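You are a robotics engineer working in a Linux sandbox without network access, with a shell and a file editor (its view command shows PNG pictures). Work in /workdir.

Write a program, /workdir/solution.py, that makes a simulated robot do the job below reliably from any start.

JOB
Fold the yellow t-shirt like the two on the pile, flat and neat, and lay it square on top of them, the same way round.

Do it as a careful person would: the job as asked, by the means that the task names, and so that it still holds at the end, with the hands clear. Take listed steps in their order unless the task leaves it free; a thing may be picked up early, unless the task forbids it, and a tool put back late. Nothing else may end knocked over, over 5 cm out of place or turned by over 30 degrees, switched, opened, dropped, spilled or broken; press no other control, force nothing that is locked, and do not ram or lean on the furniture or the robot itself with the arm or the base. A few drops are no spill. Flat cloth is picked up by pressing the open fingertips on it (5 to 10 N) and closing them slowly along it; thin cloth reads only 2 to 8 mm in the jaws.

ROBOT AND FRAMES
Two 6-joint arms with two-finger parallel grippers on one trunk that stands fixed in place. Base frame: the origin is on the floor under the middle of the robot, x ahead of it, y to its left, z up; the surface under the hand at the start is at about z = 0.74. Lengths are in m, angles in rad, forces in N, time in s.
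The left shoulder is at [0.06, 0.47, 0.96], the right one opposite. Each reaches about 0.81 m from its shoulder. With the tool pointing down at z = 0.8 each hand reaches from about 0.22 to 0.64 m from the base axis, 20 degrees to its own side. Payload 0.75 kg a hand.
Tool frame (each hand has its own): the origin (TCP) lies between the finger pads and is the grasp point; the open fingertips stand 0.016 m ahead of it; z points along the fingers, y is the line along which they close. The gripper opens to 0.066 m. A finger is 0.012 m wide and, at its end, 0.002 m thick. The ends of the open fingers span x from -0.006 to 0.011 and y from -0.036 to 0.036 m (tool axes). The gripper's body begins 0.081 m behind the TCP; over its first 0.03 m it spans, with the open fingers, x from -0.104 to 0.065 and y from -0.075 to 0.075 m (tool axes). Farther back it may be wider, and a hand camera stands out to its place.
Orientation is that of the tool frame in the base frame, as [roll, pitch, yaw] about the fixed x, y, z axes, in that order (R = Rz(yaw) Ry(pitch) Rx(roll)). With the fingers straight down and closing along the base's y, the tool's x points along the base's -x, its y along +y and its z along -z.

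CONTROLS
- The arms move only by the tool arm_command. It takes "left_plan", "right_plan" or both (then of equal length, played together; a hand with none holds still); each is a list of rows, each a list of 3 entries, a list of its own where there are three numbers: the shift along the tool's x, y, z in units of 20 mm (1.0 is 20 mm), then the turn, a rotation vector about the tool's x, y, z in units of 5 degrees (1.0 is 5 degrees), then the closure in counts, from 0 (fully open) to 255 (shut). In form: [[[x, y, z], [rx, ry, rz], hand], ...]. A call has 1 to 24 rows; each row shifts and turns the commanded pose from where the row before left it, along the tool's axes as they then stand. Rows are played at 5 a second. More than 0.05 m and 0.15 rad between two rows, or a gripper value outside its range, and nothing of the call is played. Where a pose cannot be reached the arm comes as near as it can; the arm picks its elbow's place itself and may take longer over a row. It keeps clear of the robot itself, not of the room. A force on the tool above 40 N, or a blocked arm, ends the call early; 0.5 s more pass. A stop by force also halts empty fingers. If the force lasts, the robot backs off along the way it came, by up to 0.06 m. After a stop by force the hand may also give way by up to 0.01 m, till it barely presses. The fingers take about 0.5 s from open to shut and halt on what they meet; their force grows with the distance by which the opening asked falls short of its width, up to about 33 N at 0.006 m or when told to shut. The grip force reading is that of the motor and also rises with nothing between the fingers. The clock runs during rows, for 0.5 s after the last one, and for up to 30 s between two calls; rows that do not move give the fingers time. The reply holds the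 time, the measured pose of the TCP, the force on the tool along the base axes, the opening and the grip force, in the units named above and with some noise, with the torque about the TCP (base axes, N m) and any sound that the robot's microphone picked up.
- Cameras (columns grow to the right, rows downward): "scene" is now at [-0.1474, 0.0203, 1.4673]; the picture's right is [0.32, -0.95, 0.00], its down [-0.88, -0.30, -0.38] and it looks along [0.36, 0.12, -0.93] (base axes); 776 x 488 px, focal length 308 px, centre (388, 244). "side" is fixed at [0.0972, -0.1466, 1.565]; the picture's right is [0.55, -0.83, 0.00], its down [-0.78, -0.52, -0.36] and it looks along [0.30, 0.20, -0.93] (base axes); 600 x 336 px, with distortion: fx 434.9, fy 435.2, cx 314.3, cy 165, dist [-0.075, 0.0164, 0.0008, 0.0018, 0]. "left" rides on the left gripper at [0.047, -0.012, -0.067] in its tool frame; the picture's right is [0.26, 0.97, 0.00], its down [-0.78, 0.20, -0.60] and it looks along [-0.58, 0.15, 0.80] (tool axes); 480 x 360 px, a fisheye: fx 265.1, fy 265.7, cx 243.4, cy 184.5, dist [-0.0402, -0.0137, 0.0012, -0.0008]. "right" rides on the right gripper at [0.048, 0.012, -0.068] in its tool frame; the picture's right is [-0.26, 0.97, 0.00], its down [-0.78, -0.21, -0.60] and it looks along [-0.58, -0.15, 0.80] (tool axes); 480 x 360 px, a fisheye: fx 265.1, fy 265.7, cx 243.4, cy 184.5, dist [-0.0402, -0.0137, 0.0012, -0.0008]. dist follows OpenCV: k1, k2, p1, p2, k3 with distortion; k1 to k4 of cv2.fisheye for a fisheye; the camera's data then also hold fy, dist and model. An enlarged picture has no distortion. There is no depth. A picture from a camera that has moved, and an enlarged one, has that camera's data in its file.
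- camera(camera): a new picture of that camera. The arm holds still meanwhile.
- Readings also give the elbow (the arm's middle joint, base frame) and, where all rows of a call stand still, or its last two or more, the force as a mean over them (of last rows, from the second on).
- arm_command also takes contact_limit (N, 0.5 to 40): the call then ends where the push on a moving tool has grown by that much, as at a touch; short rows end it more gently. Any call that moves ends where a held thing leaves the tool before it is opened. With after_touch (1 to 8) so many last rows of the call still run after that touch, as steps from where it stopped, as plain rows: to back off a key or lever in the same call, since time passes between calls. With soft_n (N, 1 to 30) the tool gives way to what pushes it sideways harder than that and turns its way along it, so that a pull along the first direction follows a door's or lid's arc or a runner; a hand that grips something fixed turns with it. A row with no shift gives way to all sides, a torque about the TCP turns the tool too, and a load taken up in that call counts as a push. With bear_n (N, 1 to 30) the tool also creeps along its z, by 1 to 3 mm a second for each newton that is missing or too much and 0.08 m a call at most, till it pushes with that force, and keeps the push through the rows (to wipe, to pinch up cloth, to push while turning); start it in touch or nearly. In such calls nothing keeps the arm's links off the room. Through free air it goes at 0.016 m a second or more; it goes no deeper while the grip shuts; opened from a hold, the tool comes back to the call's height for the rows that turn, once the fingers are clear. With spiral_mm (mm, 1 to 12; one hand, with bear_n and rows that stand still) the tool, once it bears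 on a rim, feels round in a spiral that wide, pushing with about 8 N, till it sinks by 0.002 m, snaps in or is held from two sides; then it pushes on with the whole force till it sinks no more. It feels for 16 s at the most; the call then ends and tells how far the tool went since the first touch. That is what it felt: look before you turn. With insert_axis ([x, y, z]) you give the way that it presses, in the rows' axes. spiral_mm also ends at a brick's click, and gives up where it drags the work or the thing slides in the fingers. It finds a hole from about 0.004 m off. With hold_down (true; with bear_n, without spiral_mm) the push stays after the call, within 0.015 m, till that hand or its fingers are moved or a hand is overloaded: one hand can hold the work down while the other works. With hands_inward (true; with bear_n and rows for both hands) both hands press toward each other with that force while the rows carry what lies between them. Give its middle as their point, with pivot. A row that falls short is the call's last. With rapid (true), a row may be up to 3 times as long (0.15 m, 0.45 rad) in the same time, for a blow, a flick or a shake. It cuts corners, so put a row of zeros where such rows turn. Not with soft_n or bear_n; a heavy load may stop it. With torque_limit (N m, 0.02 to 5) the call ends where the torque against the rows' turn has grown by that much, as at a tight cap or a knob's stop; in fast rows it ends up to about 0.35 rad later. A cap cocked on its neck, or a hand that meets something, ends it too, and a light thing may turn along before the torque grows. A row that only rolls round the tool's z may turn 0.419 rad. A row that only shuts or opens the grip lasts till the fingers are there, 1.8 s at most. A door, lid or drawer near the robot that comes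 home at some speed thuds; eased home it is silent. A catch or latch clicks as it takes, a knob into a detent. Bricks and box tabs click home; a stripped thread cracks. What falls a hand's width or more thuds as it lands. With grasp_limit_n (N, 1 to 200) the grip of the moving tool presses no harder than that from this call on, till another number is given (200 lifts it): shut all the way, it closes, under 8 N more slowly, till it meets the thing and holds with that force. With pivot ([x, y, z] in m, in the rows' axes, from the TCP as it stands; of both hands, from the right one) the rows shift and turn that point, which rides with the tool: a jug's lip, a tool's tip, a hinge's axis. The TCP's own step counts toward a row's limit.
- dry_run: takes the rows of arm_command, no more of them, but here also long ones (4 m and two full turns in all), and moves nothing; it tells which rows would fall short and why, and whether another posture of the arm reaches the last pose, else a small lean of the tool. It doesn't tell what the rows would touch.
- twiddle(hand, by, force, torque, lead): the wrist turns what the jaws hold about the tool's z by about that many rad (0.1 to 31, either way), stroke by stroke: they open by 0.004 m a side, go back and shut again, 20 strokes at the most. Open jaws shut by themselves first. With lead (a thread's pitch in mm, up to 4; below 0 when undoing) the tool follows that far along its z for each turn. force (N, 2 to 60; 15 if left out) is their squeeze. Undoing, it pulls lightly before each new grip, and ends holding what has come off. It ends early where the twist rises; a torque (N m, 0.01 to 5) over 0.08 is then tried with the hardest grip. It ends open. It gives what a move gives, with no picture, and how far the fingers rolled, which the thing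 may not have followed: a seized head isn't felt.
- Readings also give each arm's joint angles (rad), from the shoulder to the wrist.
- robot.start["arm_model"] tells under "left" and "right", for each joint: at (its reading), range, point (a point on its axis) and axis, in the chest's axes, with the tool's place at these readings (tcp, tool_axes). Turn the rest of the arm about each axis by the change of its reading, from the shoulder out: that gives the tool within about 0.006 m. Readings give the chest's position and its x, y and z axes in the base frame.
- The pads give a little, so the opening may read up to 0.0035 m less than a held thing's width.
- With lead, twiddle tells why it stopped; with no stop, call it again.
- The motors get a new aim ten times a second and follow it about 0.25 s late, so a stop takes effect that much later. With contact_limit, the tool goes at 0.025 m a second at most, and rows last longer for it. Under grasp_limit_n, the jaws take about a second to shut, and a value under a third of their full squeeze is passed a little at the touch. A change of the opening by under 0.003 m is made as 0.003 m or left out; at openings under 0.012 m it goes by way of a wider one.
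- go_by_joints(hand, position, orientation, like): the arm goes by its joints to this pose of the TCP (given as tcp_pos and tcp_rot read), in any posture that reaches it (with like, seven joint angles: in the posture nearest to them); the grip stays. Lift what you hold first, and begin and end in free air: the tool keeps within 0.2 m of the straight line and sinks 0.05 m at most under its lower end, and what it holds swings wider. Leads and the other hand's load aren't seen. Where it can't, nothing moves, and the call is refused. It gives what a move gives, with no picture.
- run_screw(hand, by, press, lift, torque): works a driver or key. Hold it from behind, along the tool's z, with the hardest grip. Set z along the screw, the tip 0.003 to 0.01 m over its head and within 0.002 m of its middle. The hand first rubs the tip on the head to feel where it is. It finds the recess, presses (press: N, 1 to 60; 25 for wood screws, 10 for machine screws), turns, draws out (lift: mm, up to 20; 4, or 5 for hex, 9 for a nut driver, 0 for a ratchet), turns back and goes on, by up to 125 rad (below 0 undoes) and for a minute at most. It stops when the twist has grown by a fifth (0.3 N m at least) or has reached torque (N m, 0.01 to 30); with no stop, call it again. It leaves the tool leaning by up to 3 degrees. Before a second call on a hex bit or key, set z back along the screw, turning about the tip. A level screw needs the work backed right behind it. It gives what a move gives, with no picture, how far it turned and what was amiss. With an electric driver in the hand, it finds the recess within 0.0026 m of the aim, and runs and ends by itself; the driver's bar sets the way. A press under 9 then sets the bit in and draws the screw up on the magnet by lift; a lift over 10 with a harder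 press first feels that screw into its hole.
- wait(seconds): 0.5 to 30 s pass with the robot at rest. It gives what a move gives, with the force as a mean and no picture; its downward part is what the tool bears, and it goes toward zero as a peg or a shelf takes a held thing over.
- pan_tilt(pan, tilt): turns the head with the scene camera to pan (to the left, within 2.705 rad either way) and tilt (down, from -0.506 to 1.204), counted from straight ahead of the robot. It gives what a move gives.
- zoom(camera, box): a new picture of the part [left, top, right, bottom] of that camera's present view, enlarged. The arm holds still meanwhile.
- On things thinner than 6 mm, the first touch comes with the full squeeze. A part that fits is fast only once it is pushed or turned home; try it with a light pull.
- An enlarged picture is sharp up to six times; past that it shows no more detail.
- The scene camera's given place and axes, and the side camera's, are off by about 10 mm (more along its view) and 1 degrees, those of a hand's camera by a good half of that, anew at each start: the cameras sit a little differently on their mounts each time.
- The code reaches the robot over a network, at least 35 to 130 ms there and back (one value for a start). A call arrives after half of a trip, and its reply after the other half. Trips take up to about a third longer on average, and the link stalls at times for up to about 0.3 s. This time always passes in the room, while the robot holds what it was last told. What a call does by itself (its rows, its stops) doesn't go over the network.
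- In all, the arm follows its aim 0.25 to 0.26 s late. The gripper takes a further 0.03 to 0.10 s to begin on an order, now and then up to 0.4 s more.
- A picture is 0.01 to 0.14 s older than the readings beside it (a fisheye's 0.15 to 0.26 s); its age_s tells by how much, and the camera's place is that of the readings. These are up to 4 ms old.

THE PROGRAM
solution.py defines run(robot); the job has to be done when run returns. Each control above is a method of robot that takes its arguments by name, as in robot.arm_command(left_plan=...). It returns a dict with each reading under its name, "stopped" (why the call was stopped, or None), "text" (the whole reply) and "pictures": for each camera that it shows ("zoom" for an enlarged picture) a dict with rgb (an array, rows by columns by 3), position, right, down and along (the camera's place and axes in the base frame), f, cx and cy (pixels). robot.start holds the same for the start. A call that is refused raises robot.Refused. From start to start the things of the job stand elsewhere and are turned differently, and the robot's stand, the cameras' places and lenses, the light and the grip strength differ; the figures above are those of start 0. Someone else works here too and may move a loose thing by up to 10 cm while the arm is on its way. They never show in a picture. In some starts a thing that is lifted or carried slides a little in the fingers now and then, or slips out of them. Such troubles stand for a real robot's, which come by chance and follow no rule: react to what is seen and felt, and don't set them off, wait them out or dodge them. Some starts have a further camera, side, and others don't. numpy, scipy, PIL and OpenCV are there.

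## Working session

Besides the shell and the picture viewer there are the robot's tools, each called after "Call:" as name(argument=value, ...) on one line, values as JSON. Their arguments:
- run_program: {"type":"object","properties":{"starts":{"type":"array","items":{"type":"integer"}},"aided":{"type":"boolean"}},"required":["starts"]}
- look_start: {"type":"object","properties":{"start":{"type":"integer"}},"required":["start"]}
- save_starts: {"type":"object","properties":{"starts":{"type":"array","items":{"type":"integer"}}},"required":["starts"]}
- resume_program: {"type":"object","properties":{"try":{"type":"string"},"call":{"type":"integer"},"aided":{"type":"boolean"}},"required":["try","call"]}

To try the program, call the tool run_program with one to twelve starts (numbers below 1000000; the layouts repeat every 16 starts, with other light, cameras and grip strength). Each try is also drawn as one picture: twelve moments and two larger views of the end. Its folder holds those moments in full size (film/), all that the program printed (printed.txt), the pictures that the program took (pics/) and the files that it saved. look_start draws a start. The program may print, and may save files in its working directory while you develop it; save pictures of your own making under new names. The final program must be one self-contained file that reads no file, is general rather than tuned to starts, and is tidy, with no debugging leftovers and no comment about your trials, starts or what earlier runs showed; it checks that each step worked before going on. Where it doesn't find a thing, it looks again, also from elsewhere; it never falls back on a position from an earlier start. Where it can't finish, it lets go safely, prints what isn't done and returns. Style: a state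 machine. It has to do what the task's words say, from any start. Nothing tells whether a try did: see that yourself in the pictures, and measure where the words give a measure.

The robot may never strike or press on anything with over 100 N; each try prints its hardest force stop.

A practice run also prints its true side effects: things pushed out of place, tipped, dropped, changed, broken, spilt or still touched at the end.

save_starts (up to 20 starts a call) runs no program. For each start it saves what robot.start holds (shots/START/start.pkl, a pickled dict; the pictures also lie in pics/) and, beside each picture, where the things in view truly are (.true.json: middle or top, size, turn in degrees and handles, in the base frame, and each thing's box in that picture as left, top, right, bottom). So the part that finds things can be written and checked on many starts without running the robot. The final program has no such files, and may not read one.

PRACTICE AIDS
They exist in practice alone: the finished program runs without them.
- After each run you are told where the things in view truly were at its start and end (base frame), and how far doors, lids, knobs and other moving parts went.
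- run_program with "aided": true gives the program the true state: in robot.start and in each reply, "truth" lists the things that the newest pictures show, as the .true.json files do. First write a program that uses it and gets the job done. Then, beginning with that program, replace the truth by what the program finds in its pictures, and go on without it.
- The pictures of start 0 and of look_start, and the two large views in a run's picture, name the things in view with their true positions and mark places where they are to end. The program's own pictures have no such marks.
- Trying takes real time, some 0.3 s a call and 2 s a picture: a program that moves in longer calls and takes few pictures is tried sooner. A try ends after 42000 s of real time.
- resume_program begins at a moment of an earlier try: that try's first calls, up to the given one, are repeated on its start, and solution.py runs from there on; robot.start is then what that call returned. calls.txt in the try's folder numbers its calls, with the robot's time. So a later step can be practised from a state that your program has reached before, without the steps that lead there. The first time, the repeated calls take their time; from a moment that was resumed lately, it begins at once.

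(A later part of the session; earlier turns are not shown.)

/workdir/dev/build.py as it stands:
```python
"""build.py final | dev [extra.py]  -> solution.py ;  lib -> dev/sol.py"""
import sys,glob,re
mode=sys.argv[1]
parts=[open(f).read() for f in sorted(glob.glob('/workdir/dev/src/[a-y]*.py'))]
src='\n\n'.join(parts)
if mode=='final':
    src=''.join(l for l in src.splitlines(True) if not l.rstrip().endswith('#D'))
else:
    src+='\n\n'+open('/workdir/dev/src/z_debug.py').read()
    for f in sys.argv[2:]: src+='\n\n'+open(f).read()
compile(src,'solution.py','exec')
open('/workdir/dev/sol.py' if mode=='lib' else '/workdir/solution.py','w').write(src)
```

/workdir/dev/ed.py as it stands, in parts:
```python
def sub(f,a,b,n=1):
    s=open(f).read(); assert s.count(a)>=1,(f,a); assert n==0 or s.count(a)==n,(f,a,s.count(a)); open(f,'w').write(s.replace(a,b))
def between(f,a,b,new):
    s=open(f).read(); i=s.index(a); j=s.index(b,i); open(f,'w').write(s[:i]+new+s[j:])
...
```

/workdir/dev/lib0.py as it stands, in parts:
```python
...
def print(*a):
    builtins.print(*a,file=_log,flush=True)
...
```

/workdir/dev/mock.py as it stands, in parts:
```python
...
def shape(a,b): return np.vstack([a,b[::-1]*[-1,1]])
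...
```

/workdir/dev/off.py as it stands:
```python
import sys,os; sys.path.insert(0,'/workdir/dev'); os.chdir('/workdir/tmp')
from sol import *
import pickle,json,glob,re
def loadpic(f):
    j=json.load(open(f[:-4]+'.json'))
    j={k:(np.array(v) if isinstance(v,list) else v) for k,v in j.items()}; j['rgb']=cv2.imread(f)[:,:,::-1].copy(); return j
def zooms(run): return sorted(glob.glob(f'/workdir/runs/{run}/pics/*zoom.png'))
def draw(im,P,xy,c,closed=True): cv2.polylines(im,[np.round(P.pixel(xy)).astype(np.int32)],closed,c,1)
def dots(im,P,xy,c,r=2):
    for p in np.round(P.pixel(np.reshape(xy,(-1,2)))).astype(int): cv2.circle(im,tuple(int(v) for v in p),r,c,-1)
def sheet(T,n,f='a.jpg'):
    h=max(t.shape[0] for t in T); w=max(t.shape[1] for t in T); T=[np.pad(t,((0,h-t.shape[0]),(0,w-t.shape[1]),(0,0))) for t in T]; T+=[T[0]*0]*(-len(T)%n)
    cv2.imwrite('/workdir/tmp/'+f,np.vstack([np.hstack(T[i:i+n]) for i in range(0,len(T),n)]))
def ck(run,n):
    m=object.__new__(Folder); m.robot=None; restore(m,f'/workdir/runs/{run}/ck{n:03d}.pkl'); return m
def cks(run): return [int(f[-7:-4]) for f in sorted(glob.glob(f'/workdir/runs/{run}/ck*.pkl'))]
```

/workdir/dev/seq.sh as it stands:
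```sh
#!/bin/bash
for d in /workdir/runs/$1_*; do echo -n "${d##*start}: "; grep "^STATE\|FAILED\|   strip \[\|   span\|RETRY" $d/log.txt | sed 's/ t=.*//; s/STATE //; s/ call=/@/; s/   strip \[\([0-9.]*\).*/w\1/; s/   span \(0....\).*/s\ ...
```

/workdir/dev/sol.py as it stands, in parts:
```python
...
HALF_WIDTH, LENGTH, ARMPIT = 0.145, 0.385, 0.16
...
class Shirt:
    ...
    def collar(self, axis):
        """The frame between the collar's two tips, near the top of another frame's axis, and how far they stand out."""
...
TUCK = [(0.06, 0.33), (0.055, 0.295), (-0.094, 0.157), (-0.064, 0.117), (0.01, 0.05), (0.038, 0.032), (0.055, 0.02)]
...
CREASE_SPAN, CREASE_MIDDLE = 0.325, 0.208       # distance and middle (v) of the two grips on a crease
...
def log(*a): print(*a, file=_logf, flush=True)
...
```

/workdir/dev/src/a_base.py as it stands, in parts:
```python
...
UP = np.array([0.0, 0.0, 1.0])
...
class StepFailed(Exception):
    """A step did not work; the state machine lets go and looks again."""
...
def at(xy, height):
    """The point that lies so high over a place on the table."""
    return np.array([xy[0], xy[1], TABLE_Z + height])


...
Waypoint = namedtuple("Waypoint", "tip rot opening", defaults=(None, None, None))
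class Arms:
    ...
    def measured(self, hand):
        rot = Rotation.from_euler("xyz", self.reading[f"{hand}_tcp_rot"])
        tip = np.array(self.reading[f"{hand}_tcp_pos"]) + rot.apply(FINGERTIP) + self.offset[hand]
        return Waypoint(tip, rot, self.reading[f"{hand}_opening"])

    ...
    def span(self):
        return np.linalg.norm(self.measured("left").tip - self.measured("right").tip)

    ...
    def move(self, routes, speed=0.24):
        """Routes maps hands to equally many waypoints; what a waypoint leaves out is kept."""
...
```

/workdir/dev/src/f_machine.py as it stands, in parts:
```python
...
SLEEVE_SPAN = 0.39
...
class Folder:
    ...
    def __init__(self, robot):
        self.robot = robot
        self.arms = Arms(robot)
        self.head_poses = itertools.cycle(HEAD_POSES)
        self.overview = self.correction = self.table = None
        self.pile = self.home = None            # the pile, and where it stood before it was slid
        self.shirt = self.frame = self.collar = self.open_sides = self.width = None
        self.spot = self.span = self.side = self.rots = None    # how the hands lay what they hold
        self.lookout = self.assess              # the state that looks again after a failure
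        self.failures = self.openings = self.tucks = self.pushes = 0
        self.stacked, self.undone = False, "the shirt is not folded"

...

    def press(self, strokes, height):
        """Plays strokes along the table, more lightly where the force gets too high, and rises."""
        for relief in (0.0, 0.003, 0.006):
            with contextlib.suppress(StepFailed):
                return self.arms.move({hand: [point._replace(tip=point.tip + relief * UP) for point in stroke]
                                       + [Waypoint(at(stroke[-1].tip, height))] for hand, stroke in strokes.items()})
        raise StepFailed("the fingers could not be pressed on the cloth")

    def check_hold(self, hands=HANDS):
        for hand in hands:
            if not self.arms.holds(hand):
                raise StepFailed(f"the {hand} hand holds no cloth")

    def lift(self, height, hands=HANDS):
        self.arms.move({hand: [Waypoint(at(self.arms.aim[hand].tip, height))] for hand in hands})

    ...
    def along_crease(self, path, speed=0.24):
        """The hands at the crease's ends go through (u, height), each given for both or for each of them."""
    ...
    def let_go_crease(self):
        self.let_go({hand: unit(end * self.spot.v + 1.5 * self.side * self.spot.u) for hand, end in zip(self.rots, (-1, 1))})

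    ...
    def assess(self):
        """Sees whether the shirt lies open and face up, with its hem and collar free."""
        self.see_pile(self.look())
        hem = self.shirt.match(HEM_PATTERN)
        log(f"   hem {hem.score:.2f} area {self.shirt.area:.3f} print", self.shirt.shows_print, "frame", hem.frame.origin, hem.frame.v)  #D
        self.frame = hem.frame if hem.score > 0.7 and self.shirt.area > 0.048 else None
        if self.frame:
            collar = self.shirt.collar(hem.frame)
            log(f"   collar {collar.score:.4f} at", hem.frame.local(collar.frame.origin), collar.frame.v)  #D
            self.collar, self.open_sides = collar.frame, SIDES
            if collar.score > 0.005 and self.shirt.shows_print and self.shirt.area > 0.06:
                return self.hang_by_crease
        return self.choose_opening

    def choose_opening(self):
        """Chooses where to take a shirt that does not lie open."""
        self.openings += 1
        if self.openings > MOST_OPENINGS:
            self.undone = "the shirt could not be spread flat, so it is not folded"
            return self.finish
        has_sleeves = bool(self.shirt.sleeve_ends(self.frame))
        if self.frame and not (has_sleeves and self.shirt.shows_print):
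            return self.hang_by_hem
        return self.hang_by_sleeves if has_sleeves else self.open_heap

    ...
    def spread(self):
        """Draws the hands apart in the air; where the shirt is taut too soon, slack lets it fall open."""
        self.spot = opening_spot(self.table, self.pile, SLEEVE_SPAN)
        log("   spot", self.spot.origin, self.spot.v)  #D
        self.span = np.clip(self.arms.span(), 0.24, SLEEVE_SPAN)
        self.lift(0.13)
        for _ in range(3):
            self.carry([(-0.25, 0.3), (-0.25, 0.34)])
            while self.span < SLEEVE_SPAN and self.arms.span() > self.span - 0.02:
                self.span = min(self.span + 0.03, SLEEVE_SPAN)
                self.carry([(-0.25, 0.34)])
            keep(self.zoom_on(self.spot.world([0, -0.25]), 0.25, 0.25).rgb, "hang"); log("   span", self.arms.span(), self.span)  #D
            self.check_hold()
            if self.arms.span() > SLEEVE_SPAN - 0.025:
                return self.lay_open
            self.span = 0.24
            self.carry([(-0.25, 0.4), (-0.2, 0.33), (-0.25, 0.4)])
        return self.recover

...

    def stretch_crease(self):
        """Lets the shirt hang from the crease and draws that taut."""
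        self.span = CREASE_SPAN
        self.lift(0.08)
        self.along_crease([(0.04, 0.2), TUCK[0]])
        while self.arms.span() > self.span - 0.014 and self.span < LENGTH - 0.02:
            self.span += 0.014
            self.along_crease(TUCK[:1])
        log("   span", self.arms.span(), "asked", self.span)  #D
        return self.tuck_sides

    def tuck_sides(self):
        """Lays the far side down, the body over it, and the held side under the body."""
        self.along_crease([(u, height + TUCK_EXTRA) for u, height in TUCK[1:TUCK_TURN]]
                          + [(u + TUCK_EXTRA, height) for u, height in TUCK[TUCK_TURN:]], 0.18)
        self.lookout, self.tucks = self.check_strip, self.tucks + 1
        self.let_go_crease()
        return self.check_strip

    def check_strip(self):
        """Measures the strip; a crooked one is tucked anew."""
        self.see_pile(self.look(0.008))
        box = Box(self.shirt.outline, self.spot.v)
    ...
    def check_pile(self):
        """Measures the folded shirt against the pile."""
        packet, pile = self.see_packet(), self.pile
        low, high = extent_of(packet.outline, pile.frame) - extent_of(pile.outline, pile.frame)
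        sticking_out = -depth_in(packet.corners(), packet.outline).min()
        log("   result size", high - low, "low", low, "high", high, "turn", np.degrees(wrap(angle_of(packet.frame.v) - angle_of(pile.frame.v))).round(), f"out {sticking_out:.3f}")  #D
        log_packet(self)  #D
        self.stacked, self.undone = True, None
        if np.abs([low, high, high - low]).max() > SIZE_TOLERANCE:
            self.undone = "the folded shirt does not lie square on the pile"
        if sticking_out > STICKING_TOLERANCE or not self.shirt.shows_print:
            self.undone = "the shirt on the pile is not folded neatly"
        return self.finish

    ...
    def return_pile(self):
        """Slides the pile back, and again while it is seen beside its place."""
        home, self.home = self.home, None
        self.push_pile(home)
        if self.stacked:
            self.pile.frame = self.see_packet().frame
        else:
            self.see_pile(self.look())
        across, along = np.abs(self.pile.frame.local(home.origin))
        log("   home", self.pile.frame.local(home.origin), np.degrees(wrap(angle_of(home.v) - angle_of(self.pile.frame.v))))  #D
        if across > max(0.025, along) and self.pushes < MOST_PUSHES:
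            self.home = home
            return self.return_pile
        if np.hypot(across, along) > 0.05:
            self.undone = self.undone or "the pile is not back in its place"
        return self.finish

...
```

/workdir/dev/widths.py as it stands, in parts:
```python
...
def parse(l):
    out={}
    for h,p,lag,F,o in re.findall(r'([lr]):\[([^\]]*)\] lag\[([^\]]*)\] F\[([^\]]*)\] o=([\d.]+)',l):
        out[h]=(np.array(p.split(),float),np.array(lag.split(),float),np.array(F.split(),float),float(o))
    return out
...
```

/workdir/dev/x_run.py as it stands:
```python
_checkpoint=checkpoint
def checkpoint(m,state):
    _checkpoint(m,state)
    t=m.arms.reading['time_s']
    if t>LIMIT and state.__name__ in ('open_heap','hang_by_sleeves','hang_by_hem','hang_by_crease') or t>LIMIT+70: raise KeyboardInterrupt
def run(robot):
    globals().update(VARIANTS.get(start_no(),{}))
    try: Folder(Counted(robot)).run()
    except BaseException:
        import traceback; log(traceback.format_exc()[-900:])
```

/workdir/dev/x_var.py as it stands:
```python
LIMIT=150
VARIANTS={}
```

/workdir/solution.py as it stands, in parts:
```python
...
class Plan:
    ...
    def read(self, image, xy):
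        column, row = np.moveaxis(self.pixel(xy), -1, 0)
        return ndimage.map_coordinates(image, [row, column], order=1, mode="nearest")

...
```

```bash
cd /workdir/dev; cat > e1.py <<'E'
from ed import *
between(M,'    def stretch_crease(self):','    def tuck_sides(self):','''    def stretch_crease(self):
        """Draws the crease out just over the table, then lets the shirt hang from it and draws it taut."""
        self.lift(0.08)
        for self.span in np.linspace(max(self.arms.span(), CREASE_SPAN - 0.054), CREASE_SPAN, 4):
            self.along_crease([(0.04, 0.08)])
            if self.arms.span() < self.span - 0.02:
                return self.drop_crease
        self.along_crease([(0.04, 0.2), TUCK[0]])
        while self.arms.span() > self.span - 0.014 and self.span < LENGTH - 0.02:
            self.span += 0.014
            self.along_crease(TUCK[:1])
        log("   span", self.arms.span(), "asked", self.span)  #D
        return self.tuck_sides

    def drop_crease(self):
        """Lets go of a crease that is taut too soon: a hand holds a hidden pleat, so the shirt is to be spread anew."""
        self.span, self.is_pleated = self.arms.span() - 0.01, True
        self.along_crease([(0.04, 0.02)])
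        self.let_go_crease()
        return self.assess

''')
sub(M,'''            if collar.score > 0.005 and self.shirt.shows_print and self.shirt.area > 0.06:''','''            if collar.score > 0.005 and self.shirt.shows_print and self.shirt.area > 0.06 and not self.is_pleated:''')
sub(M,'''        self.openings += 1
''','''        self.openings, self.is_pleated = self.openings + 1, False
''')
sub(M,'''        self.stacked, self.undone = False, "the shirt is not folded"''','''        self.is_pleated = self.is_stacked = False
        self.undone = "the shirt is not folded"''')
sub(M,'self.stacked, self.undone = True','self.is_stacked, self.undone = True')
sub(M,'if self.stacked:','if self.is_stacked:')
sub(M,'''                self.span = min(self.span + 0.03, SLEEVE_SPAN)
''','''                self.span = min(self.span + (0.03 if self.arms.span() > self.span - 0.01 else 0.015), SLEEVE_SPAN)
''')
between(M,'    def press(self, strokes, height):','    def check_hold(','''    def press(self, strokes, height):
        """Plays strokes along the table and rises; where the force gets too high, the rest is played more lightly."""
        for relief in (0.0, 0.003, 0.006):
            with contextlib.suppress(StepFailed):
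                return self.arms.move({hand: [point._replace(tip=point.tip + relief * UP) for point in stroke]
                                       + [Waypoint(at(stroke[-1].tip, height))] for hand, stroke in strokes.items()})
            done = min(np.argmin([abs(point.opening - self.arms.measured(hand).opening) for point in stroke])
                       for hand, stroke in strokes.items())
            strokes = {hand: stroke[done:] for hand, stroke in strokes.items()}
        raise StepFailed("the fingers could not be pressed on the cloth")

''')
E
cat ed.py; python3 e1.py; grep -n "stacked" src/*.py *.py | head; python3 build.py lib x_par.py; python3 mock.py 1 3 2>&1 | tail -20
```

```text
def sub(f,a,b,n=1):
    s=open(f).read(); assert s.count(a)>=1,(f,a); assert n==0 or s.count(a)==n,(f,a,s.count(a)); open(f,'w').write(s.replace(a,b))
def between(f,a,b,new):
    s=open(f).read(); i=s.index(a); j=s.index(b,i); open(f,'w').write(s[:i]+new+s[j:])
A,B,C,D,P,M=['/workdir/dev/src/'+n+'.py' for n in('a_base','b_camera','c_scene','d_shirt','e_plan','f_machine')]
src/f_machine.py:36:        self.is_pleated = self.is_stacked = False
src/f_machine.py:544:        self.is_stacked, self.undone = True, None
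src/f_machine.py:564:        if self.is_stacked:
e1.py:28:sub(M,'''        self.stacked, self.undone = False, "the shirt is not folded"''','''        self.is_pleated = self.is_stacked = False
e1.py:30:sub(M,'self.stacked, self.undone = True','self.is_stacked, self.undone = True')
e1.py:31:sub(M,'if self.stacked:','if self.is_stacked:')
sol.py:1033:        self.stacked, self.undone = False, "the shirt is not folded"
sol.py:1527:        self.stacked, self.undone = True, None
sol.py:1547:        if self.stacked:
  shift [-0.031  0.111]
The shirt lies folded on the pile.
1 t=152 reach 0.0001 gap -0.001 lay_op assess hang_b stretc tuck_s check_ fetch_ check_ take_s lay_on flatte check_ finish return finish {('pile', 'return_pile', 'right'): np.float64(0.012)} [0.65 0.06] [-1.  0.]
The shirt lies folded on the pile.
3 t=130 reach 0.0000 gap -0.001 lay_op assess hang_b stretc tuck_s check_ take_s lay_on flatte check_ finish {} [0.65 0.11] [-1.  0.]
```

```bash
cd /workdir; python3 dev/build.py dev dev/x_par.py dev/x_var.py dev/x_run.py; cp -r dev/src dev/src_064; python3 -c "import ast;ast.parse(open('solution.py').read())"
```

```text
(no output)
```

Call:
run_program(starts=[164,165,166,167,168,169,170,171,172,173,174,175])

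```text
start 164: the program ran to its end; ended at 114 s after 79 calls; force stops 0; side effects: none; picture: runs/064_start164/film.png
truly, at the start (base frame, m): yellow t-shirt middle [0.391, -0.001, 0.763], its own corners (two of the hem, then the upper outer ends) [[0.3, -0.007, 0.742], [0.36, -0.076, 0.755], [0.432, -0.097, 0.752], [0.372, 0.105, 0.741]], the middle of its top edge [0.491, -0.052, 0.755], 24% lying open; folded blue t-shirt middle [0.399, -0.245, 0.77], turned -92.0 degrees; folded red t-shirt middle [0.404, -0.24, 0.75], turned -95.0 degrees
truly, at the end (base frame, m): yellow t-shirt middle [0.384, -0.242, 0.796], its own corners (two of the hem, then the upper outer ends) [[0.46, -0.219, 0.79], [0.439, -0.299, 0.789], [0.419, -0.198, 0.799], [0.411, -0.242, 0.794]], the middle of its top edge [0.491, -0.231, 0.782], 28% lying open; folded blue t-shirt middle [0.399, -0.245, 0.77], turned -92.0 degrees; folded red t-shirt middle [0.404, -0.24, 0.75], turned -95.0 degrees
The shirt lies folded on the pile.

start 165: the program ran to its end; ended at 138 s after 98 calls; force stops 0; side effects: none; picture: runs/064_start165/film.png
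truly, at the start (base frame, m): yellow t-shirt middle [0.442, 0.005, 0.763], its own corners (two of the hem, then the upper outer ends) [[0.364, -0.043, 0.742], [0.45, -0.075, 0.755], [0.523, -0.06, 0.751], [0.375, 0.089, 0.741]], the middle of its top edge [0.554, 0.009, 0.755], 24% lying open; folded blue t-shirt middle [0.397, -0.277, 0.77], turned -92.0 degrees; folded red t-shirt middle [0.403, -0.272, 0.75], turned -94.0 degrees
truly, at the end (base frame, m): yellow t-shirt middle [0.382, -0.295, 0.795], its own corners (two of the hem, then the upper outer ends) [[0.431, -0.271, 0.788], [0.444, -0.316, 0.788], [0.447, -0.277, 0.782], [0.439, -0.33, 0.805]], the middle of its top edge [0.488, -0.296, 0.781], 30% lying open; folded blue t-shirt middle [0.388, -0.295, 0.77], turned -86.0 degrees; folded red t-shirt middle [0.402, -0.294, 0.75], turned -90.0 degrees
The shirt lies folded on the pile.

start 166: the program ran to its end; ended at 114 s after 84 calls; force stops 1, the hardest at 50 N; side effects: none; picture: runs/064_start166/film.png
truly, at the start (base frame, m): yellow t-shirt middle [0.414, 0.078, 0.763], its own corners (two of the hem, then the upper outer ends) [[0.341, 0.023, 0.742], [0.429, -0.002, 0.755], [0.501, 0.02, 0.751], [0.341, 0.156, 0.741]], the middle of its top edge [0.526, 0.091, 0.755], 24% lying open; folded blue t-shirt middle [0.403, -0.187, 0.77], turned -103.0 degrees; folded red t-shirt middle [0.407, -0.183, 0.75], turned -106.0 degrees
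truly, at the end (base frame, m): yellow t-shirt middle [0.388, -0.19, 0.794], its own corners (two of the hem, then the upper outer ends) [[0.45, -0.176, 0.796], [0.436, -0.218, 0.797], [0.453, -0.166, 0.809], [0.443, -0.189, 0.787]], the middle of its top edge [0.486, -0.217, 0.782], 28% lying open; folded blue t-shirt middle [0.403, -0.187, 0.77], turned -103.0 degrees
The shirt lies folded on the pile.

start 167: the program ran to its end; ended at 158 s after 110 calls; force stops 1, the hardest at 42 N; side effects: none; picture: runs/064_start167/film.png
truly, at the start (base frame, m): yellow t-shirt middle [0.396, -0.179, 0.763], its own corners (two of the hem, then the upper outer ends) [[0.31, -0.211, 0.742], [0.388, -0.259, 0.755], [0.463, -0.259, 0.752], [0.348, -0.083, 0.741]], the middle of its top edge [0.507, -0.198, 0.755], 24% lying open; folded blue t-shirt middle [0.415, -0.45, 0.77], turned -96.0 degrees; folded red t-shirt middle [0.42, -0.445, 0.75], turned -99.0 degrees
truly, at the end (base frame, m): yellow t-shirt middle [0.413, -0.468, 0.794], its own corners (two of the hem, then the upper outer ends) [[0.484, -0.423, 0.784], [0.491, -0.478, 0.792], [0.43, -0.479, 0.794], [0.454, -0.522, 0.806]], the middle of its top edge [0.511, -0.496, 0.782], 29% lying open; folded blue t-shirt middle [0.432, -0.463, 0.77], turned -91.0 degrees; folded red t-shirt middle [0.436, -0.463, 0.75], turned -92.0 degrees
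The shirt lies folded on the pile.

start 168: the program ran to its end; ended at 112 s after 84 calls; force stops 0; side effects: none; picture: runs/064_start168/film.png
truly, at the start (base frame, m): yellow t-shirt middle [0.36, 0.118, 0.763], its own corners (two of the hem, then the upper outer ends) [[0.277, 0.079, 0.742], [0.359, 0.038, 0.755], [0.434, 0.045, 0.752], [0.302, 0.209, 0.741]], the middle of its top edge [0.472, 0.11, 0.755], 24% lying open; folded blue t-shirt middle [0.418, -0.145, 0.77], turned -108.0 degrees; folded red t-shirt middle [0.422, -0.142, 0.75], turned -111.0 degrees
truly, at the end (base frame, m): yellow t-shirt middle [0.418, -0.143, 0.795], its own corners (two of the hem, then the upper outer ends) [[0.486, -0.132, 0.788], [0.447, -0.225, 0.794], [0.487, -0.133, 0.798], [0.442, -0.199, 0.795]], the middle of its top edge [0.518, -0.173, 0.775], 29% lying open
The shirt lies folded on the pile.

start 169: the program ran to its end; ended at 119 s after 85 calls; force stops 0; side effects: none; picture: runs/064_start169/film.png
truly, at the start (base frame, m): yellow t-shirt middle [0.379, -0.071, 0.763], its own corners (two of the hem, then the upper outer ends) [[0.293, -0.102, 0.742], [0.37, -0.151, 0.755], [0.445, -0.151, 0.752], [0.331, 0.025, 0.741]], the middle of its top edge [0.489, -0.091, 0.755], 24% lying open; folded blue t-shirt middle [0.375, -0.293, 0.77], turned -79.0 degrees; folded red t-shirt middle [0.379, -0.283, 0.75], turned -81.0 degrees
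truly, at the end (base frame, m): yellow t-shirt middle [0.365, -0.288, 0.794], its own corners (two of the hem, then the upper outer ends) [[0.429, -0.225, 0.785], [0.449, -0.327, 0.787], [0.395, -0.236, 0.801], [0.396, -0.284, 0.793]], the middle of its top edge [0.467, -0.254, 0.781], 28% lying open; folded blue t-shirt middle [0.375, -0.293, 0.77], turned -79.0 degrees; folded red t-shirt middle [0.379, -0.283, 0.75], turned -81.0 degrees
The shirt lies folded on the pile.

start 170: the program ran to its end; ended at 174 s after 129 calls; force stops 0; side effects: none; picture: runs/064_start170/film.png
truly, at the start (base frame, m): yellow t-shirt middle [0.506, -0.108, 0.763], its own corners (two of the hem, then the upper outer ends) [[0.456, -0.032, 0.742], [0.426, -0.118, 0.755], [0.444, -0.191, 0.751], [0.589, -0.039, 0.741]], the middle of its top edge [0.513, -0.22, 0.755], 24% lying open; folded blue t-shirt middle [0.356, -0.332, 0.77], turned -130.0 degrees; folded red t-shirt middle [0.365, -0.331, 0.75], turned -133.0 degrees
truly, at the end (base frame, m): yellow t-shirt middle [0.533, -0.056, 0.753], its own corners (two of the hem, then the upper outer ends) [[0.519, -0.143, 0.742], [0.622, -0.178, 0.742], [0.48, -0.159, 0.741], [0.428, 0.05, 0.693]], the middle of its top edge [0.478, -0.029, 0.742], 39% lying open; folded blue t-shirt middle [0.356, -0.332, 0.77], turned -130.0 degrees; folded red t-shirt middle [0.365, -0.331, 0.75], turned -133.0 degrees
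open_heap failed: the shirt lies out of reach
open_heap failed: the shirt lies out of reach
draw_in failed: the left hand holds no cloth
open_heap failed: the shirt lies out of reach
hang_by_sleeves failed: the left hand holds no cloth

start 171: the program ran to its end; ended at 136 s after 97 calls; force stops 0; side effects: none; picture: runs/064_start171/film.png
truly, at the start (base frame, m): yellow t-shirt middle [0.419, 0.001, 0.763], its own corners (two of the hem, then the upper outer ends) [[0.33, 0.018, 0.742], [0.371, -0.064, 0.755], [0.435, -0.102, 0.752], [0.428, 0.108, 0.741]], the middle of its top edge [0.504, -0.073, 0.755], 24% lying open; folded blue t-shirt middle [0.34, -0.284, 0.77], turned -104.0 degrees; folded red t-shirt middle [0.344, -0.281, 0.75], turned -106.0 degrees
truly, at the end (base frame, m): yellow t-shirt middle [0.331, -0.276, 0.795], its own corners (two of the hem, then the upper outer ends) [[0.427, -0.251, 0.784], [0.37, -0.33, 0.792], [0.386, -0.264, 0.798], [0.362, -0.296, 0.788]], the middle of its top edge [0.436, -0.297, 0.782], 29% lying open; folded blue t-shirt middle [0.345, -0.281, 0.77], turned -103.0 degrees; folded red t-shirt middle [0.349, -0.285, 0.75], turned -105.0 degrees
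The shirt lies folded on the pile.

start 172: the program ran to its end; ended at 147 s after 104 calls; force stops 0; side effects: none; picture: runs/064_start172/film.png
truly, at the start (base frame, m): yellow t-shirt middle [0.398, 0.009, 0.763], its own corners (two of the hem, then the upper outer ends) [[0.308, 0.024, 0.742], [0.352, -0.057, 0.755], [0.418, -0.093, 0.752], [0.403, 0.117, 0.741]], the middle of its top edge [0.486, -0.062, 0.755], 24% lying open; folded blue t-shirt middle [0.447, -0.284, 0.77], turned -83.0 degrees; folded red t-shirt middle [0.452, -0.275, 0.75], turned -85.0 degrees
truly, at the end (base frame, m): yellow t-shirt middle [0.449, -0.304, 0.795], its own corners (two of the hem, then the upper outer ends) [[0.516, -0.282, 0.789], [0.533, -0.338, 0.786], [0.483, -0.273, 0.808], [0.513, -0.323, 0.796]], the middle of its top edge [0.548, -0.279, 0.778], 28% lying open; folded blue t-shirt middle [0.451, -0.305, 0.77], turned -78.0 degrees; folded red t-shirt middle [0.456, -0.3, 0.75], turned -81.0 degrees
The shirt lies folded on the pile.

start 173: the program ran to its end; ended at 120 s after 89 calls; force stops 0; side effects: none; picture: runs/064_start173/film.png
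truly, at the start (base frame, m): yellow t-shirt middle [0.327, 0.021, 0.763], its own corners (two of the hem, then the upper outer ends) [[0.236, 0.013, 0.742], [0.298, -0.055, 0.755], [0.37, -0.074, 0.752], [0.305, 0.126, 0.741]], the middle of its top edge [0.429, -0.027, 0.755], 24% lying open; folded blue t-shirt middle [0.348, -0.272, 0.77], turned -72.0 degrees; folded red t-shirt middle [0.351, -0.261, 0.75], turned -75.0 degrees
truly, at the end (base frame, m): yellow t-shirt middle [0.331, -0.27, 0.793], its own corners (two of the hem, then the upper outer ends) [[0.385, -0.182, 0.785], [0.413, -0.293, 0.788], [0.351, -0.225, 0.803], [0.374, -0.267, 0.785]], the middle of its top edge [0.426, -0.233, 0.782], 29% lying open; folded blue t-shirt middle [0.348, -0.272, 0.77], turned -72.0 degrees; folded red t-shirt middle [0.351, -0.261, 0.75], turned -75.0 degrees
The shirt lies folded on the pile.

start 174: the program ran to its end; ended at 122 s after 92 calls; force stops 1, the hardest at 52 N; side effects: none; picture: runs/064_start174/film.png
truly, at the start (base frame, m): yellow t-shirt middle [0.432, -0.044, 0.763], its own corners (two of the hem, then the upper outer ends) [[0.341, -0.05, 0.742], [0.401, -0.119, 0.755], [0.471, -0.138, 0.753], [0.413, 0.062, 0.741]], the middle of its top edge [0.532, -0.095, 0.755], 23% lying open; folded blue t-shirt middle [0.449, -0.237, 0.77], turned -83.0 degrees; folded red t-shirt middle [0.454, -0.228, 0.75], turned -85.0 degrees
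truly, at the end (base frame, m): yellow t-shirt middle [0.443, -0.24, 0.795], its own corners (two of the hem, then the upper outer ends) [[0.508, -0.212, 0.806], [0.507, -0.291, 0.795], [0.511, -0.227, 0.802], [0.487, -0.253, 0.785]], the middle of its top edge [0.537, -0.228, 0.782], 29% lying open; folded blue t-shirt middle [0.449, -0.237, 0.77], turned -83.0 degrees; folded red t-shirt middle [0.454, -0.228, 0.75], turned -85.0 degrees
The shirt lies folded on the pile.

start 175: the program ran to its end; ended at 109 s after 79 calls; force stops 0; side effects: none; picture: runs/064_start175/film.png
truly, at the start (base frame, m): yellow t-shirt middle [0.399, 0.098, 0.763], its own corners (two of the hem, then the upper outer ends) [[0.309, 0.112, 0.742], [0.353, 0.031, 0.755], [0.419, -0.005, 0.752], [0.404, 0.205, 0.741]], the middle of its top edge [0.487, 0.027, 0.755], 24% lying open; folded blue t-shirt middle [0.439, -0.136, 0.77], turned -84.0 degrees; folded red t-shirt middle [0.444, -0.128, 0.75], turned -86.0 degrees
truly, at the end (base frame, m): yellow t-shirt middle [0.419, -0.152, 0.795], its own corners (two of the hem, then the upper outer ends) [[0.476, -0.124, 0.787], [0.49, -0.209, 0.784], [0.473, -0.098, 0.8], [0.455, -0.159, 0.793]], the middle of its top edge [0.529, -0.138, 0.78], 30% lying open
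The shirt lies folded on the pile.
```

```bash
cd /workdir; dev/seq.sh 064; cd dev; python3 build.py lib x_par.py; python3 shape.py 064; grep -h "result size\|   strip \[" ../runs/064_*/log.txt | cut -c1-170
```

```text
164: assess@8 open_heap@12 spread@18 s0.388 lay_open@26 assess@28 hang_by_crease@32 stretch_crease@38 s0.336 check_strip@48 w0.152 take_strip@52 lay_on_pile@58 flatten@68 check_pile@75 
165: assess@8 open_heap@12 spread@18 s0.386 lay_open@26 assess@28 hang_by_crease@32 stretch_crease@38 s0.322 check_strip@47 w0.161 fetch_pile@51 check_strip@54 w0.161 take_strip@58 R['right'] lay_on_pile@69 flatten@79 check_pile@88 return_pile@91 
166: assess@8 open_heap@12 spread@19 s0.388 lay_open@27 assess@29 hang_by_crease@33 stretch_crease@39 s0.338 check_strip@49 w0.145 take_strip@53 lay_on_pile@59 flatten@69 check_pile@78 
167: assess@8 open_heap@12 spread@19 s0.388 lay_open@27 assess@29 hang_by_crease@33 R['right'] stretch_crease@45 s0.322 check_strip@54 w0.159 fetch_pile@58 check_strip@61 w0.16 take_strip@65 R['right'] lay_on_pile@81 flatten@91 check_pile@100 return_pile@103 
168: assess@8 open_heap@12 spread@18 s0.387 lay_open@26 assess@28 hang_by_crease@32 stretch_crease@38 s0.344 check_strip@49 w0.152 take_strip@53 lay_on_pile@59 flatten@69 check_pile@78 
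169: assess@8 open_heap@12 spread@18 s0.388 lay_open@26 assess@28 hang_by_crease@32 stretch_crease@38 s0.338 check_strip@48 w0.152 take_strip@52 R['left'] lay_on_pile@64 flatten@74 check_pile@81 
170: assess@8 open_heap@12 !the shirt lies out of reach! draw_in@12 recover@19 assess@26 open_heap@30 spread@36 s0.382 lay_open@43 assess@45 open_heap@49 !the shirt lies out of reach! draw_in@49 R['left'] !the left hand holds no cloth! recover@71 assess@75 open_heap@79 !the shirt lies out of reach! draw_in@79 recover@86 assess@93 hang_by_sleeves@97 R['left'] !the left hand holds no cloth! recover@121 assess@125 hang_by_sleeves@129 
171: assess@8 open_heap@12 spread@18 s0.386 lay_open@26 assess@28 hang_by_crease@32 stretch_crease@38 s0.344 check_strip@49 w0.162 fetch_pile@53 check_strip@56 w0.162 take_strip@60 lay_on_pile@66 flatten@76 check_pile@85 return_pile@90 
172: assess@8 open_heap@12 spread@18 s0.389 lay_open@26 assess@28 hang_by_crease@32 R['right'] stretch_crease@50 s0.338 check_strip@60 w0.157 fetch_pile@64 check_strip@67 w0.157 take_strip@71 lay_on_pile@77 flatten@87 check_pile@94 return_pile@97 
173: assess@8 open_heap@12 spread@18 s0.387 lay_open@26 assess@28 hang_by_crease@32 stretch_crease@38 s0.344 check_strip@49 w0.152 take_strip@53 R['right'] lay_on_pile@68 flatten@78 check_pile@85 
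174: assess@8 open_heap@12 draw_off_pile@12 assess@20 open_heap@24 spread@31 s0.387 lay_open@39 assess@41 hang_by_crease@45 stretch_crease@51 s0.338 check_strip@61 w0.158 take_strip@65 lay_on_pile@71 flatten@81 check_pile@88 
175: assess@8 open_heap@12 spread@18 s0.386 lay_open@26 assess@28 hang_by_crease@32 stretch_crease@38 s0.338 check_strip@48 w0.155 take_strip@52 lay_on_pile@58 flatten@68 check_pile@75 
064 164 strip 0.152 u -82 94 v -102 109 size 176x211 minrect 174x210 fill 0.83 median w 161 fold w 151 out 3 9
064 165 strip 0.161 u -87 95 v -102 101 size 182x204 minrect 180x200 fill 0.88 median w 169 fold w 163 out 1 12
064 166 strip 0.145 u -74 95 v -96 113 size 169x209 minrect 169x207 fill 0.87 median w 158 fold w 150 out 3 8
064 167 strip 0.16 u -95 94 v -94 112 size 189x207 minrect 191x202 fill 0.84 median w 178 fold w 171 out 4 7
064 168 strip 0.152 u -89 84 v -99 101 size 173x200 minrect 175x198 fill 0.86 median w 166 fold w 151 out 6 2
064 169 strip 0.152 u -92 74 v -104 105 size 166x210 minrect 165x208 fill 0.90 median w 158 fold w 157 out 2 2
064 171 strip 0.162 u -89 84 v -93 106 size 174x198 minrect 173x198 fill 0.89 median w 168 fold w 163 out 4 3
064 172 strip 0.157 u -86 82 v -104 97 size 168x201 minrect 169x200 fill 0.89 median w 162 fold w 157 out 2 2
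064 173 strip 0.152 u -109 78 v -98 111 size 186x209 minrect 186x208 fill 0.82 median w 168 fold w 158 out 14 3
064 174 strip 0.158 u -92 108 v -94 101 size 199x195 minrect 194x199 fill 0.81 median w 179 fold w 162 out 7 13
064 175 strip 0.155 u -93 86 v -103 103 size 179x206 minrect 181x203 fill 0.86 median w 168 fold w 158 out 6 5
   strip [0.152 0.376] [0.656 0.09 ] [-0.999  0.044] ends 0.017 0.386
   result size [-0.002  0.018] low [ 0.007 -0.003] high [0.005 0.015] turn 1.0 out 0.004
   strip [0.161 0.372] [0.664 0.065] [-0.999 -0.052] ends 0.014 0.382
   strip [0.161 0.371] [0.664 0.065] [-0.999 -0.052] ends 0.014 0.381
   result size [0.005 0.012] low [-0.001 -0.003] high [0.004 0.009] turn -4.0 out 0.005
   strip [0.145 0.376] [0.635 0.1  ] [-0.999  0.052] ends 0.016 0.383
   result size [-0.004  0.02 ] low [0.012 0.001] high [0.008 0.02 ] turn -1.0 out 0.004
   strip [0.159 0.376] [0.681 0.085] [-1.    -0.026] ends 0.026 0.393
   strip [0.16  0.376] [0.681 0.085] [-1.    -0.026] ends 0.026 0.393
   result size [0.011 0.013] low [-0.007  0.004] high [0.004 0.018] turn 4.0 out 0.005
   strip [0.152 0.37 ] [0.655 0.092] [-1.     0.009] ends 0.016 0.379
   result size [-0.002  0.005] low [-0.001  0.001] high [-0.002  0.006] turn -2.0 out 0.006
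   strip [0.152 0.37 ] [0.657 0.099] [-1.     0.017] ends 0.016 0.377
   result size [-0.011  0.017] low [-0.003 -0.006] high [-0.014  0.012] turn 2.0 out 0.006
   strip [0.162 0.375] [0.658 0.095] [-1.     0.017] ends 0.019 0.384
   strip [0.162 0.375] [0.658 0.095] [-1.     0.017] ends 0.019 0.384
   result size [0.001 0.01 ] low [-0.002  0.002] high [-0.001  0.013] turn 1.0 out 0.004
   strip [0.157 0.378] [0.629 0.097] [-0.999 -0.044] ends 0.013 0.384
   strip [0.157 0.378] [0.629 0.097] [-0.999 -0.044] ends 0.013 0.385
   result size [-0.007  0.012] low [ 0.001 -0.008] high [-0.006  0.004] turn 1.0 out 0.006
   strip [0.152 0.377] [0.634 0.084] [-0.998  0.07 ] ends 0.024 0.387
   result size [0.005 0.019] low [-0.014 -0.001] high [-0.009  0.018] turn 0.0 out 0.010
   strip [0.158 0.383] [0.642 0.103] [-1.     0.009] ends 0.015 0.392
   result size [0.018 0.003] low [-0.003  0.004] high [0.015 0.007] turn -12.0 out 0.006
   strip [0.155 0.366] [0.646 0.11 ] [-1.     0.026] ends 0.012 0.375
   result size [0.004 0.014] low [-0.006 -0.004] high [-0.002  0.01 ] turn 0.0 out 0.008
```

View /workdir/tmp/a.jpg

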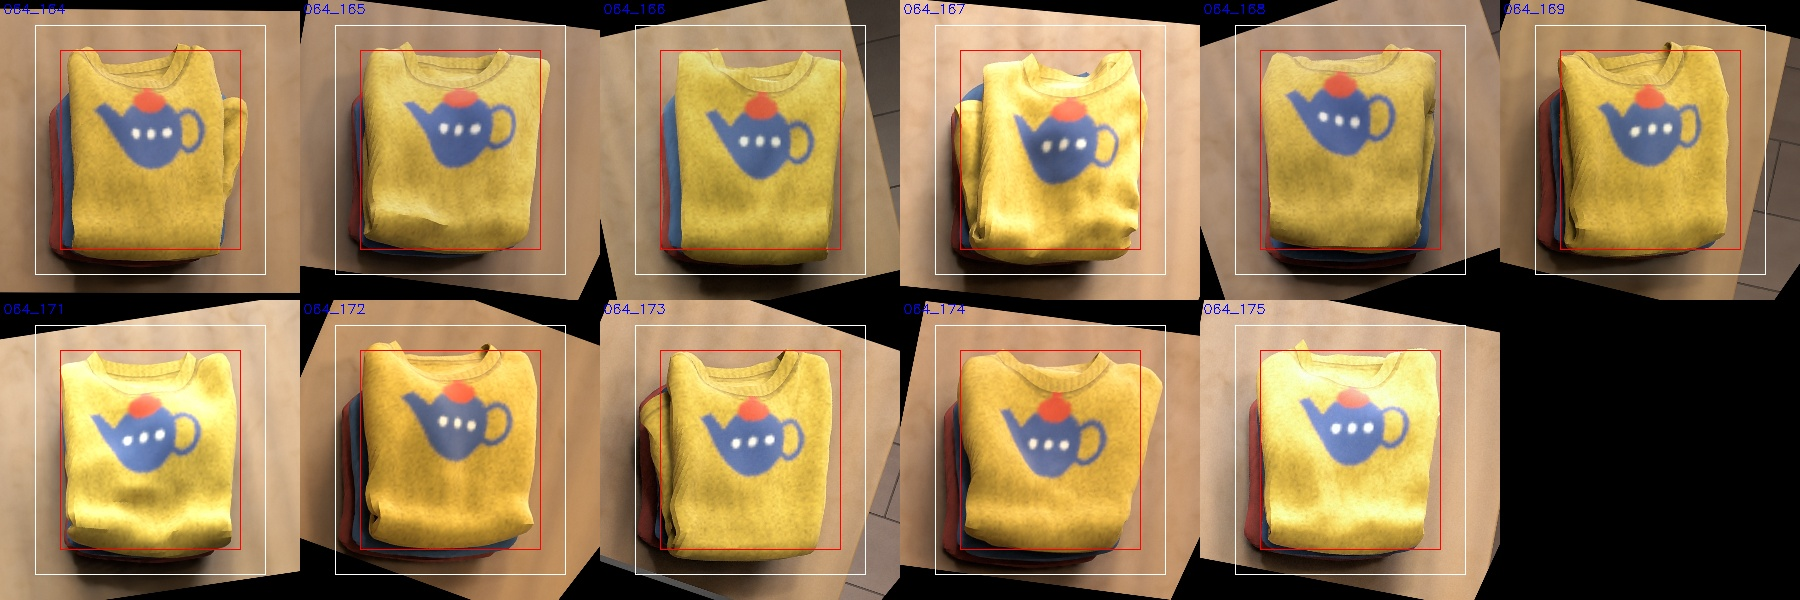

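```bash
cd /workdir; cat dev/shape.py; ls runs/064_start164 runs/064_start164/film
```

```text
"""shape.py RUN... : packet outlines in the pile's frame"""
from off import *
T=[]
for r in sys.argv[1:]:
  for d in sorted(glob.glob(f'/workdir/runs/{r}' if '_' in r else f'/workdir/runs/{r}_*')):
    run=d.split('/')[-1]; L=open(d+'/log.txt').read()
    n=re.findall(r'STATE finish call=(\d+)',L); s=re.findall(r'  strip \[([\d.]+)',L)
    if not n or 'STATE check_pile' not in L: continue
    try: m=ck(run,int(n[0]))
    except Exception as e: print(run,e); continue
    o=true_outline(m.shirt.plan,m.shirt.outline,.026); p=m.pile.frame.local(o)*1000
    lo,hi=p.min(0),p.max(0); R=cv2.minAreaRect(p.astype(np.float32)); A=cv2.contourArea(p.astype(np.float32))
    E=[np.array([np.max(sd*p[np.abs(p[:,1]-v)<5,0],initial=0) for v in range(-70,71,10)]) for sd in (-1,1)]
    print(run[:3],run[9:],'strip',s[-1] if s else '',f'u {lo[0]:.0f} {hi[0]:.0f} v {lo[1]:.0f} {hi[1]:.0f} size {hi[0]-lo[0]:.0f}x{hi[1]-lo[1]:.0f} minrect {min(R[1]):.0f}x{max(R[1]):.0f} fill {A/R[1][0]/R[1][1]:.2f} median w {np.median(E[0]+E[1]):.0f} fold w {(E[0]+E[1])[-2]:.0f} out {E[0].max()-np.median(E[0]):.0f} {E[1].max()-np.median(E[1]):.0f}')
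    g=np.stack(np.meshgrid(np.arange(-150,150),np.arange(-150,150)),-1)/1000; W=m.pile.frame.world(g)
    im=np.ascontiguousarray(m.shirt.plan.view.sample(np.dstack([W,np.full((300,300),TABLE_Z+.055)]))[:,:,::-1])
    cv2.rectangle(im,(60,50),(240,249),(0,0,255),1); cv2.rectangle(im,(35,25),(265,274),(255,255,255),1); cv2.putText(im,run.replace('start',''),(3,13),0,.45,(255,0,0),1); T.append(im)
sheet(T,6)
runs/064_start164:
calls.txt
ck000.pkl
ck008.pkl
ck012.pkl
ck018.pkl
ck026.pkl
ck028.pkl
ck032.pkl
ck038.pkl
ck046.pkl
ck048.pkl
ck052.pkl
ck058.pkl
ck068.pkl
ck075.pkl
ck078.pkl
film
film.png
log.txt
mont0.jpg
over.pkl
pics
printed.txt
solution.py
unpatted.pkl
v00_assess.jpg
v01_hang.jpg
v02_assess.jpg
v03_check_strip.jpg
v04_packet.jpg
v05_over.jpg
v06_laid.jpg
v07_flatten.jpg
v08_check_pile.jpg

runs/064_start164/film:
00_0s.png
01_12s.png
02_17s.png
03_29s.png
04_40s.png
05_51s.png
06_57s.png
07_71s.png
08_83s.png
09_97s.png
10_106s.png
11_114s.png
```

View /workdir/runs/064_start164/mont0.jpg

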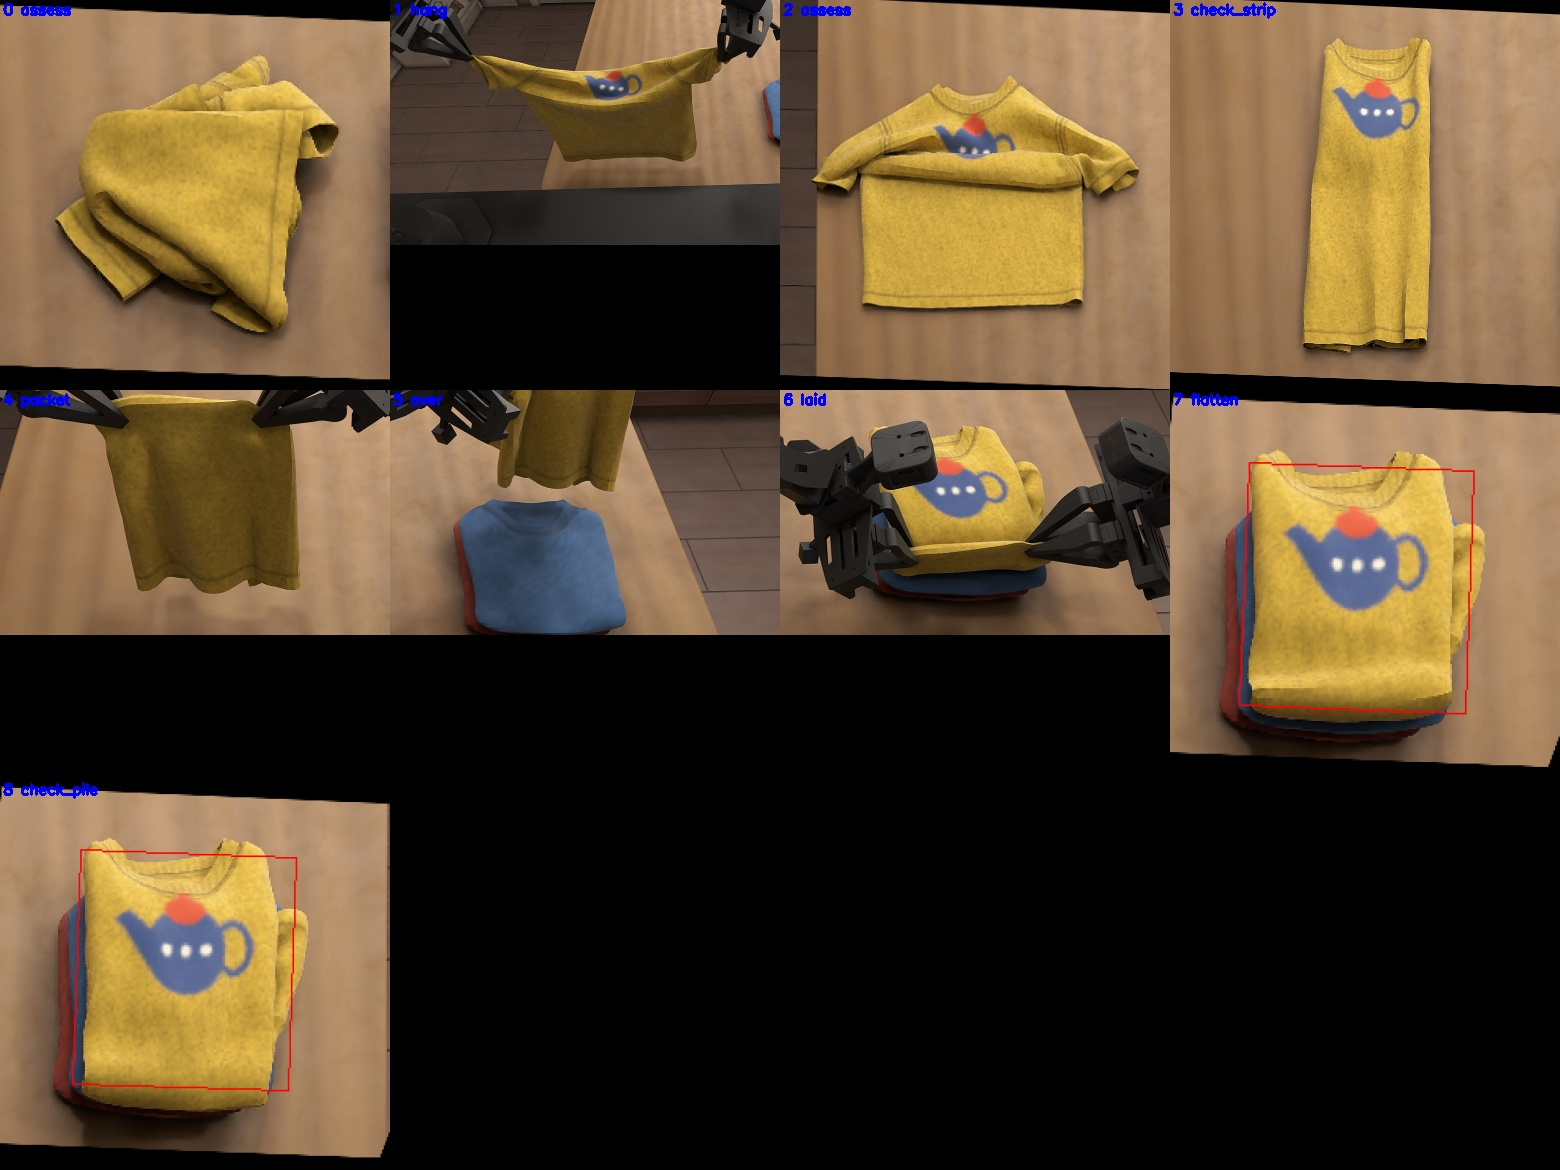

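```bash
cd /workdir; python3 -c "
import cv2,numpy as np
im=cv2.imread('runs/064_start164/film.png'); print(im.shape)
T=[]
for s in (164,167,173,174):
    im=cv2.imread(f'runs/064_start{s}/film.png'); h=im.shape[0]; T.append(im[int(h*.6):])
o=np.vstack(T); k=1500/o.shape[0]; cv2.imwrite('tmp/a.jpg',cv2.resize(o,None,fx=k,fy=k,interpolation=cv2.INTER_AREA))"
```

```text
(1000, 1280, 3)
```

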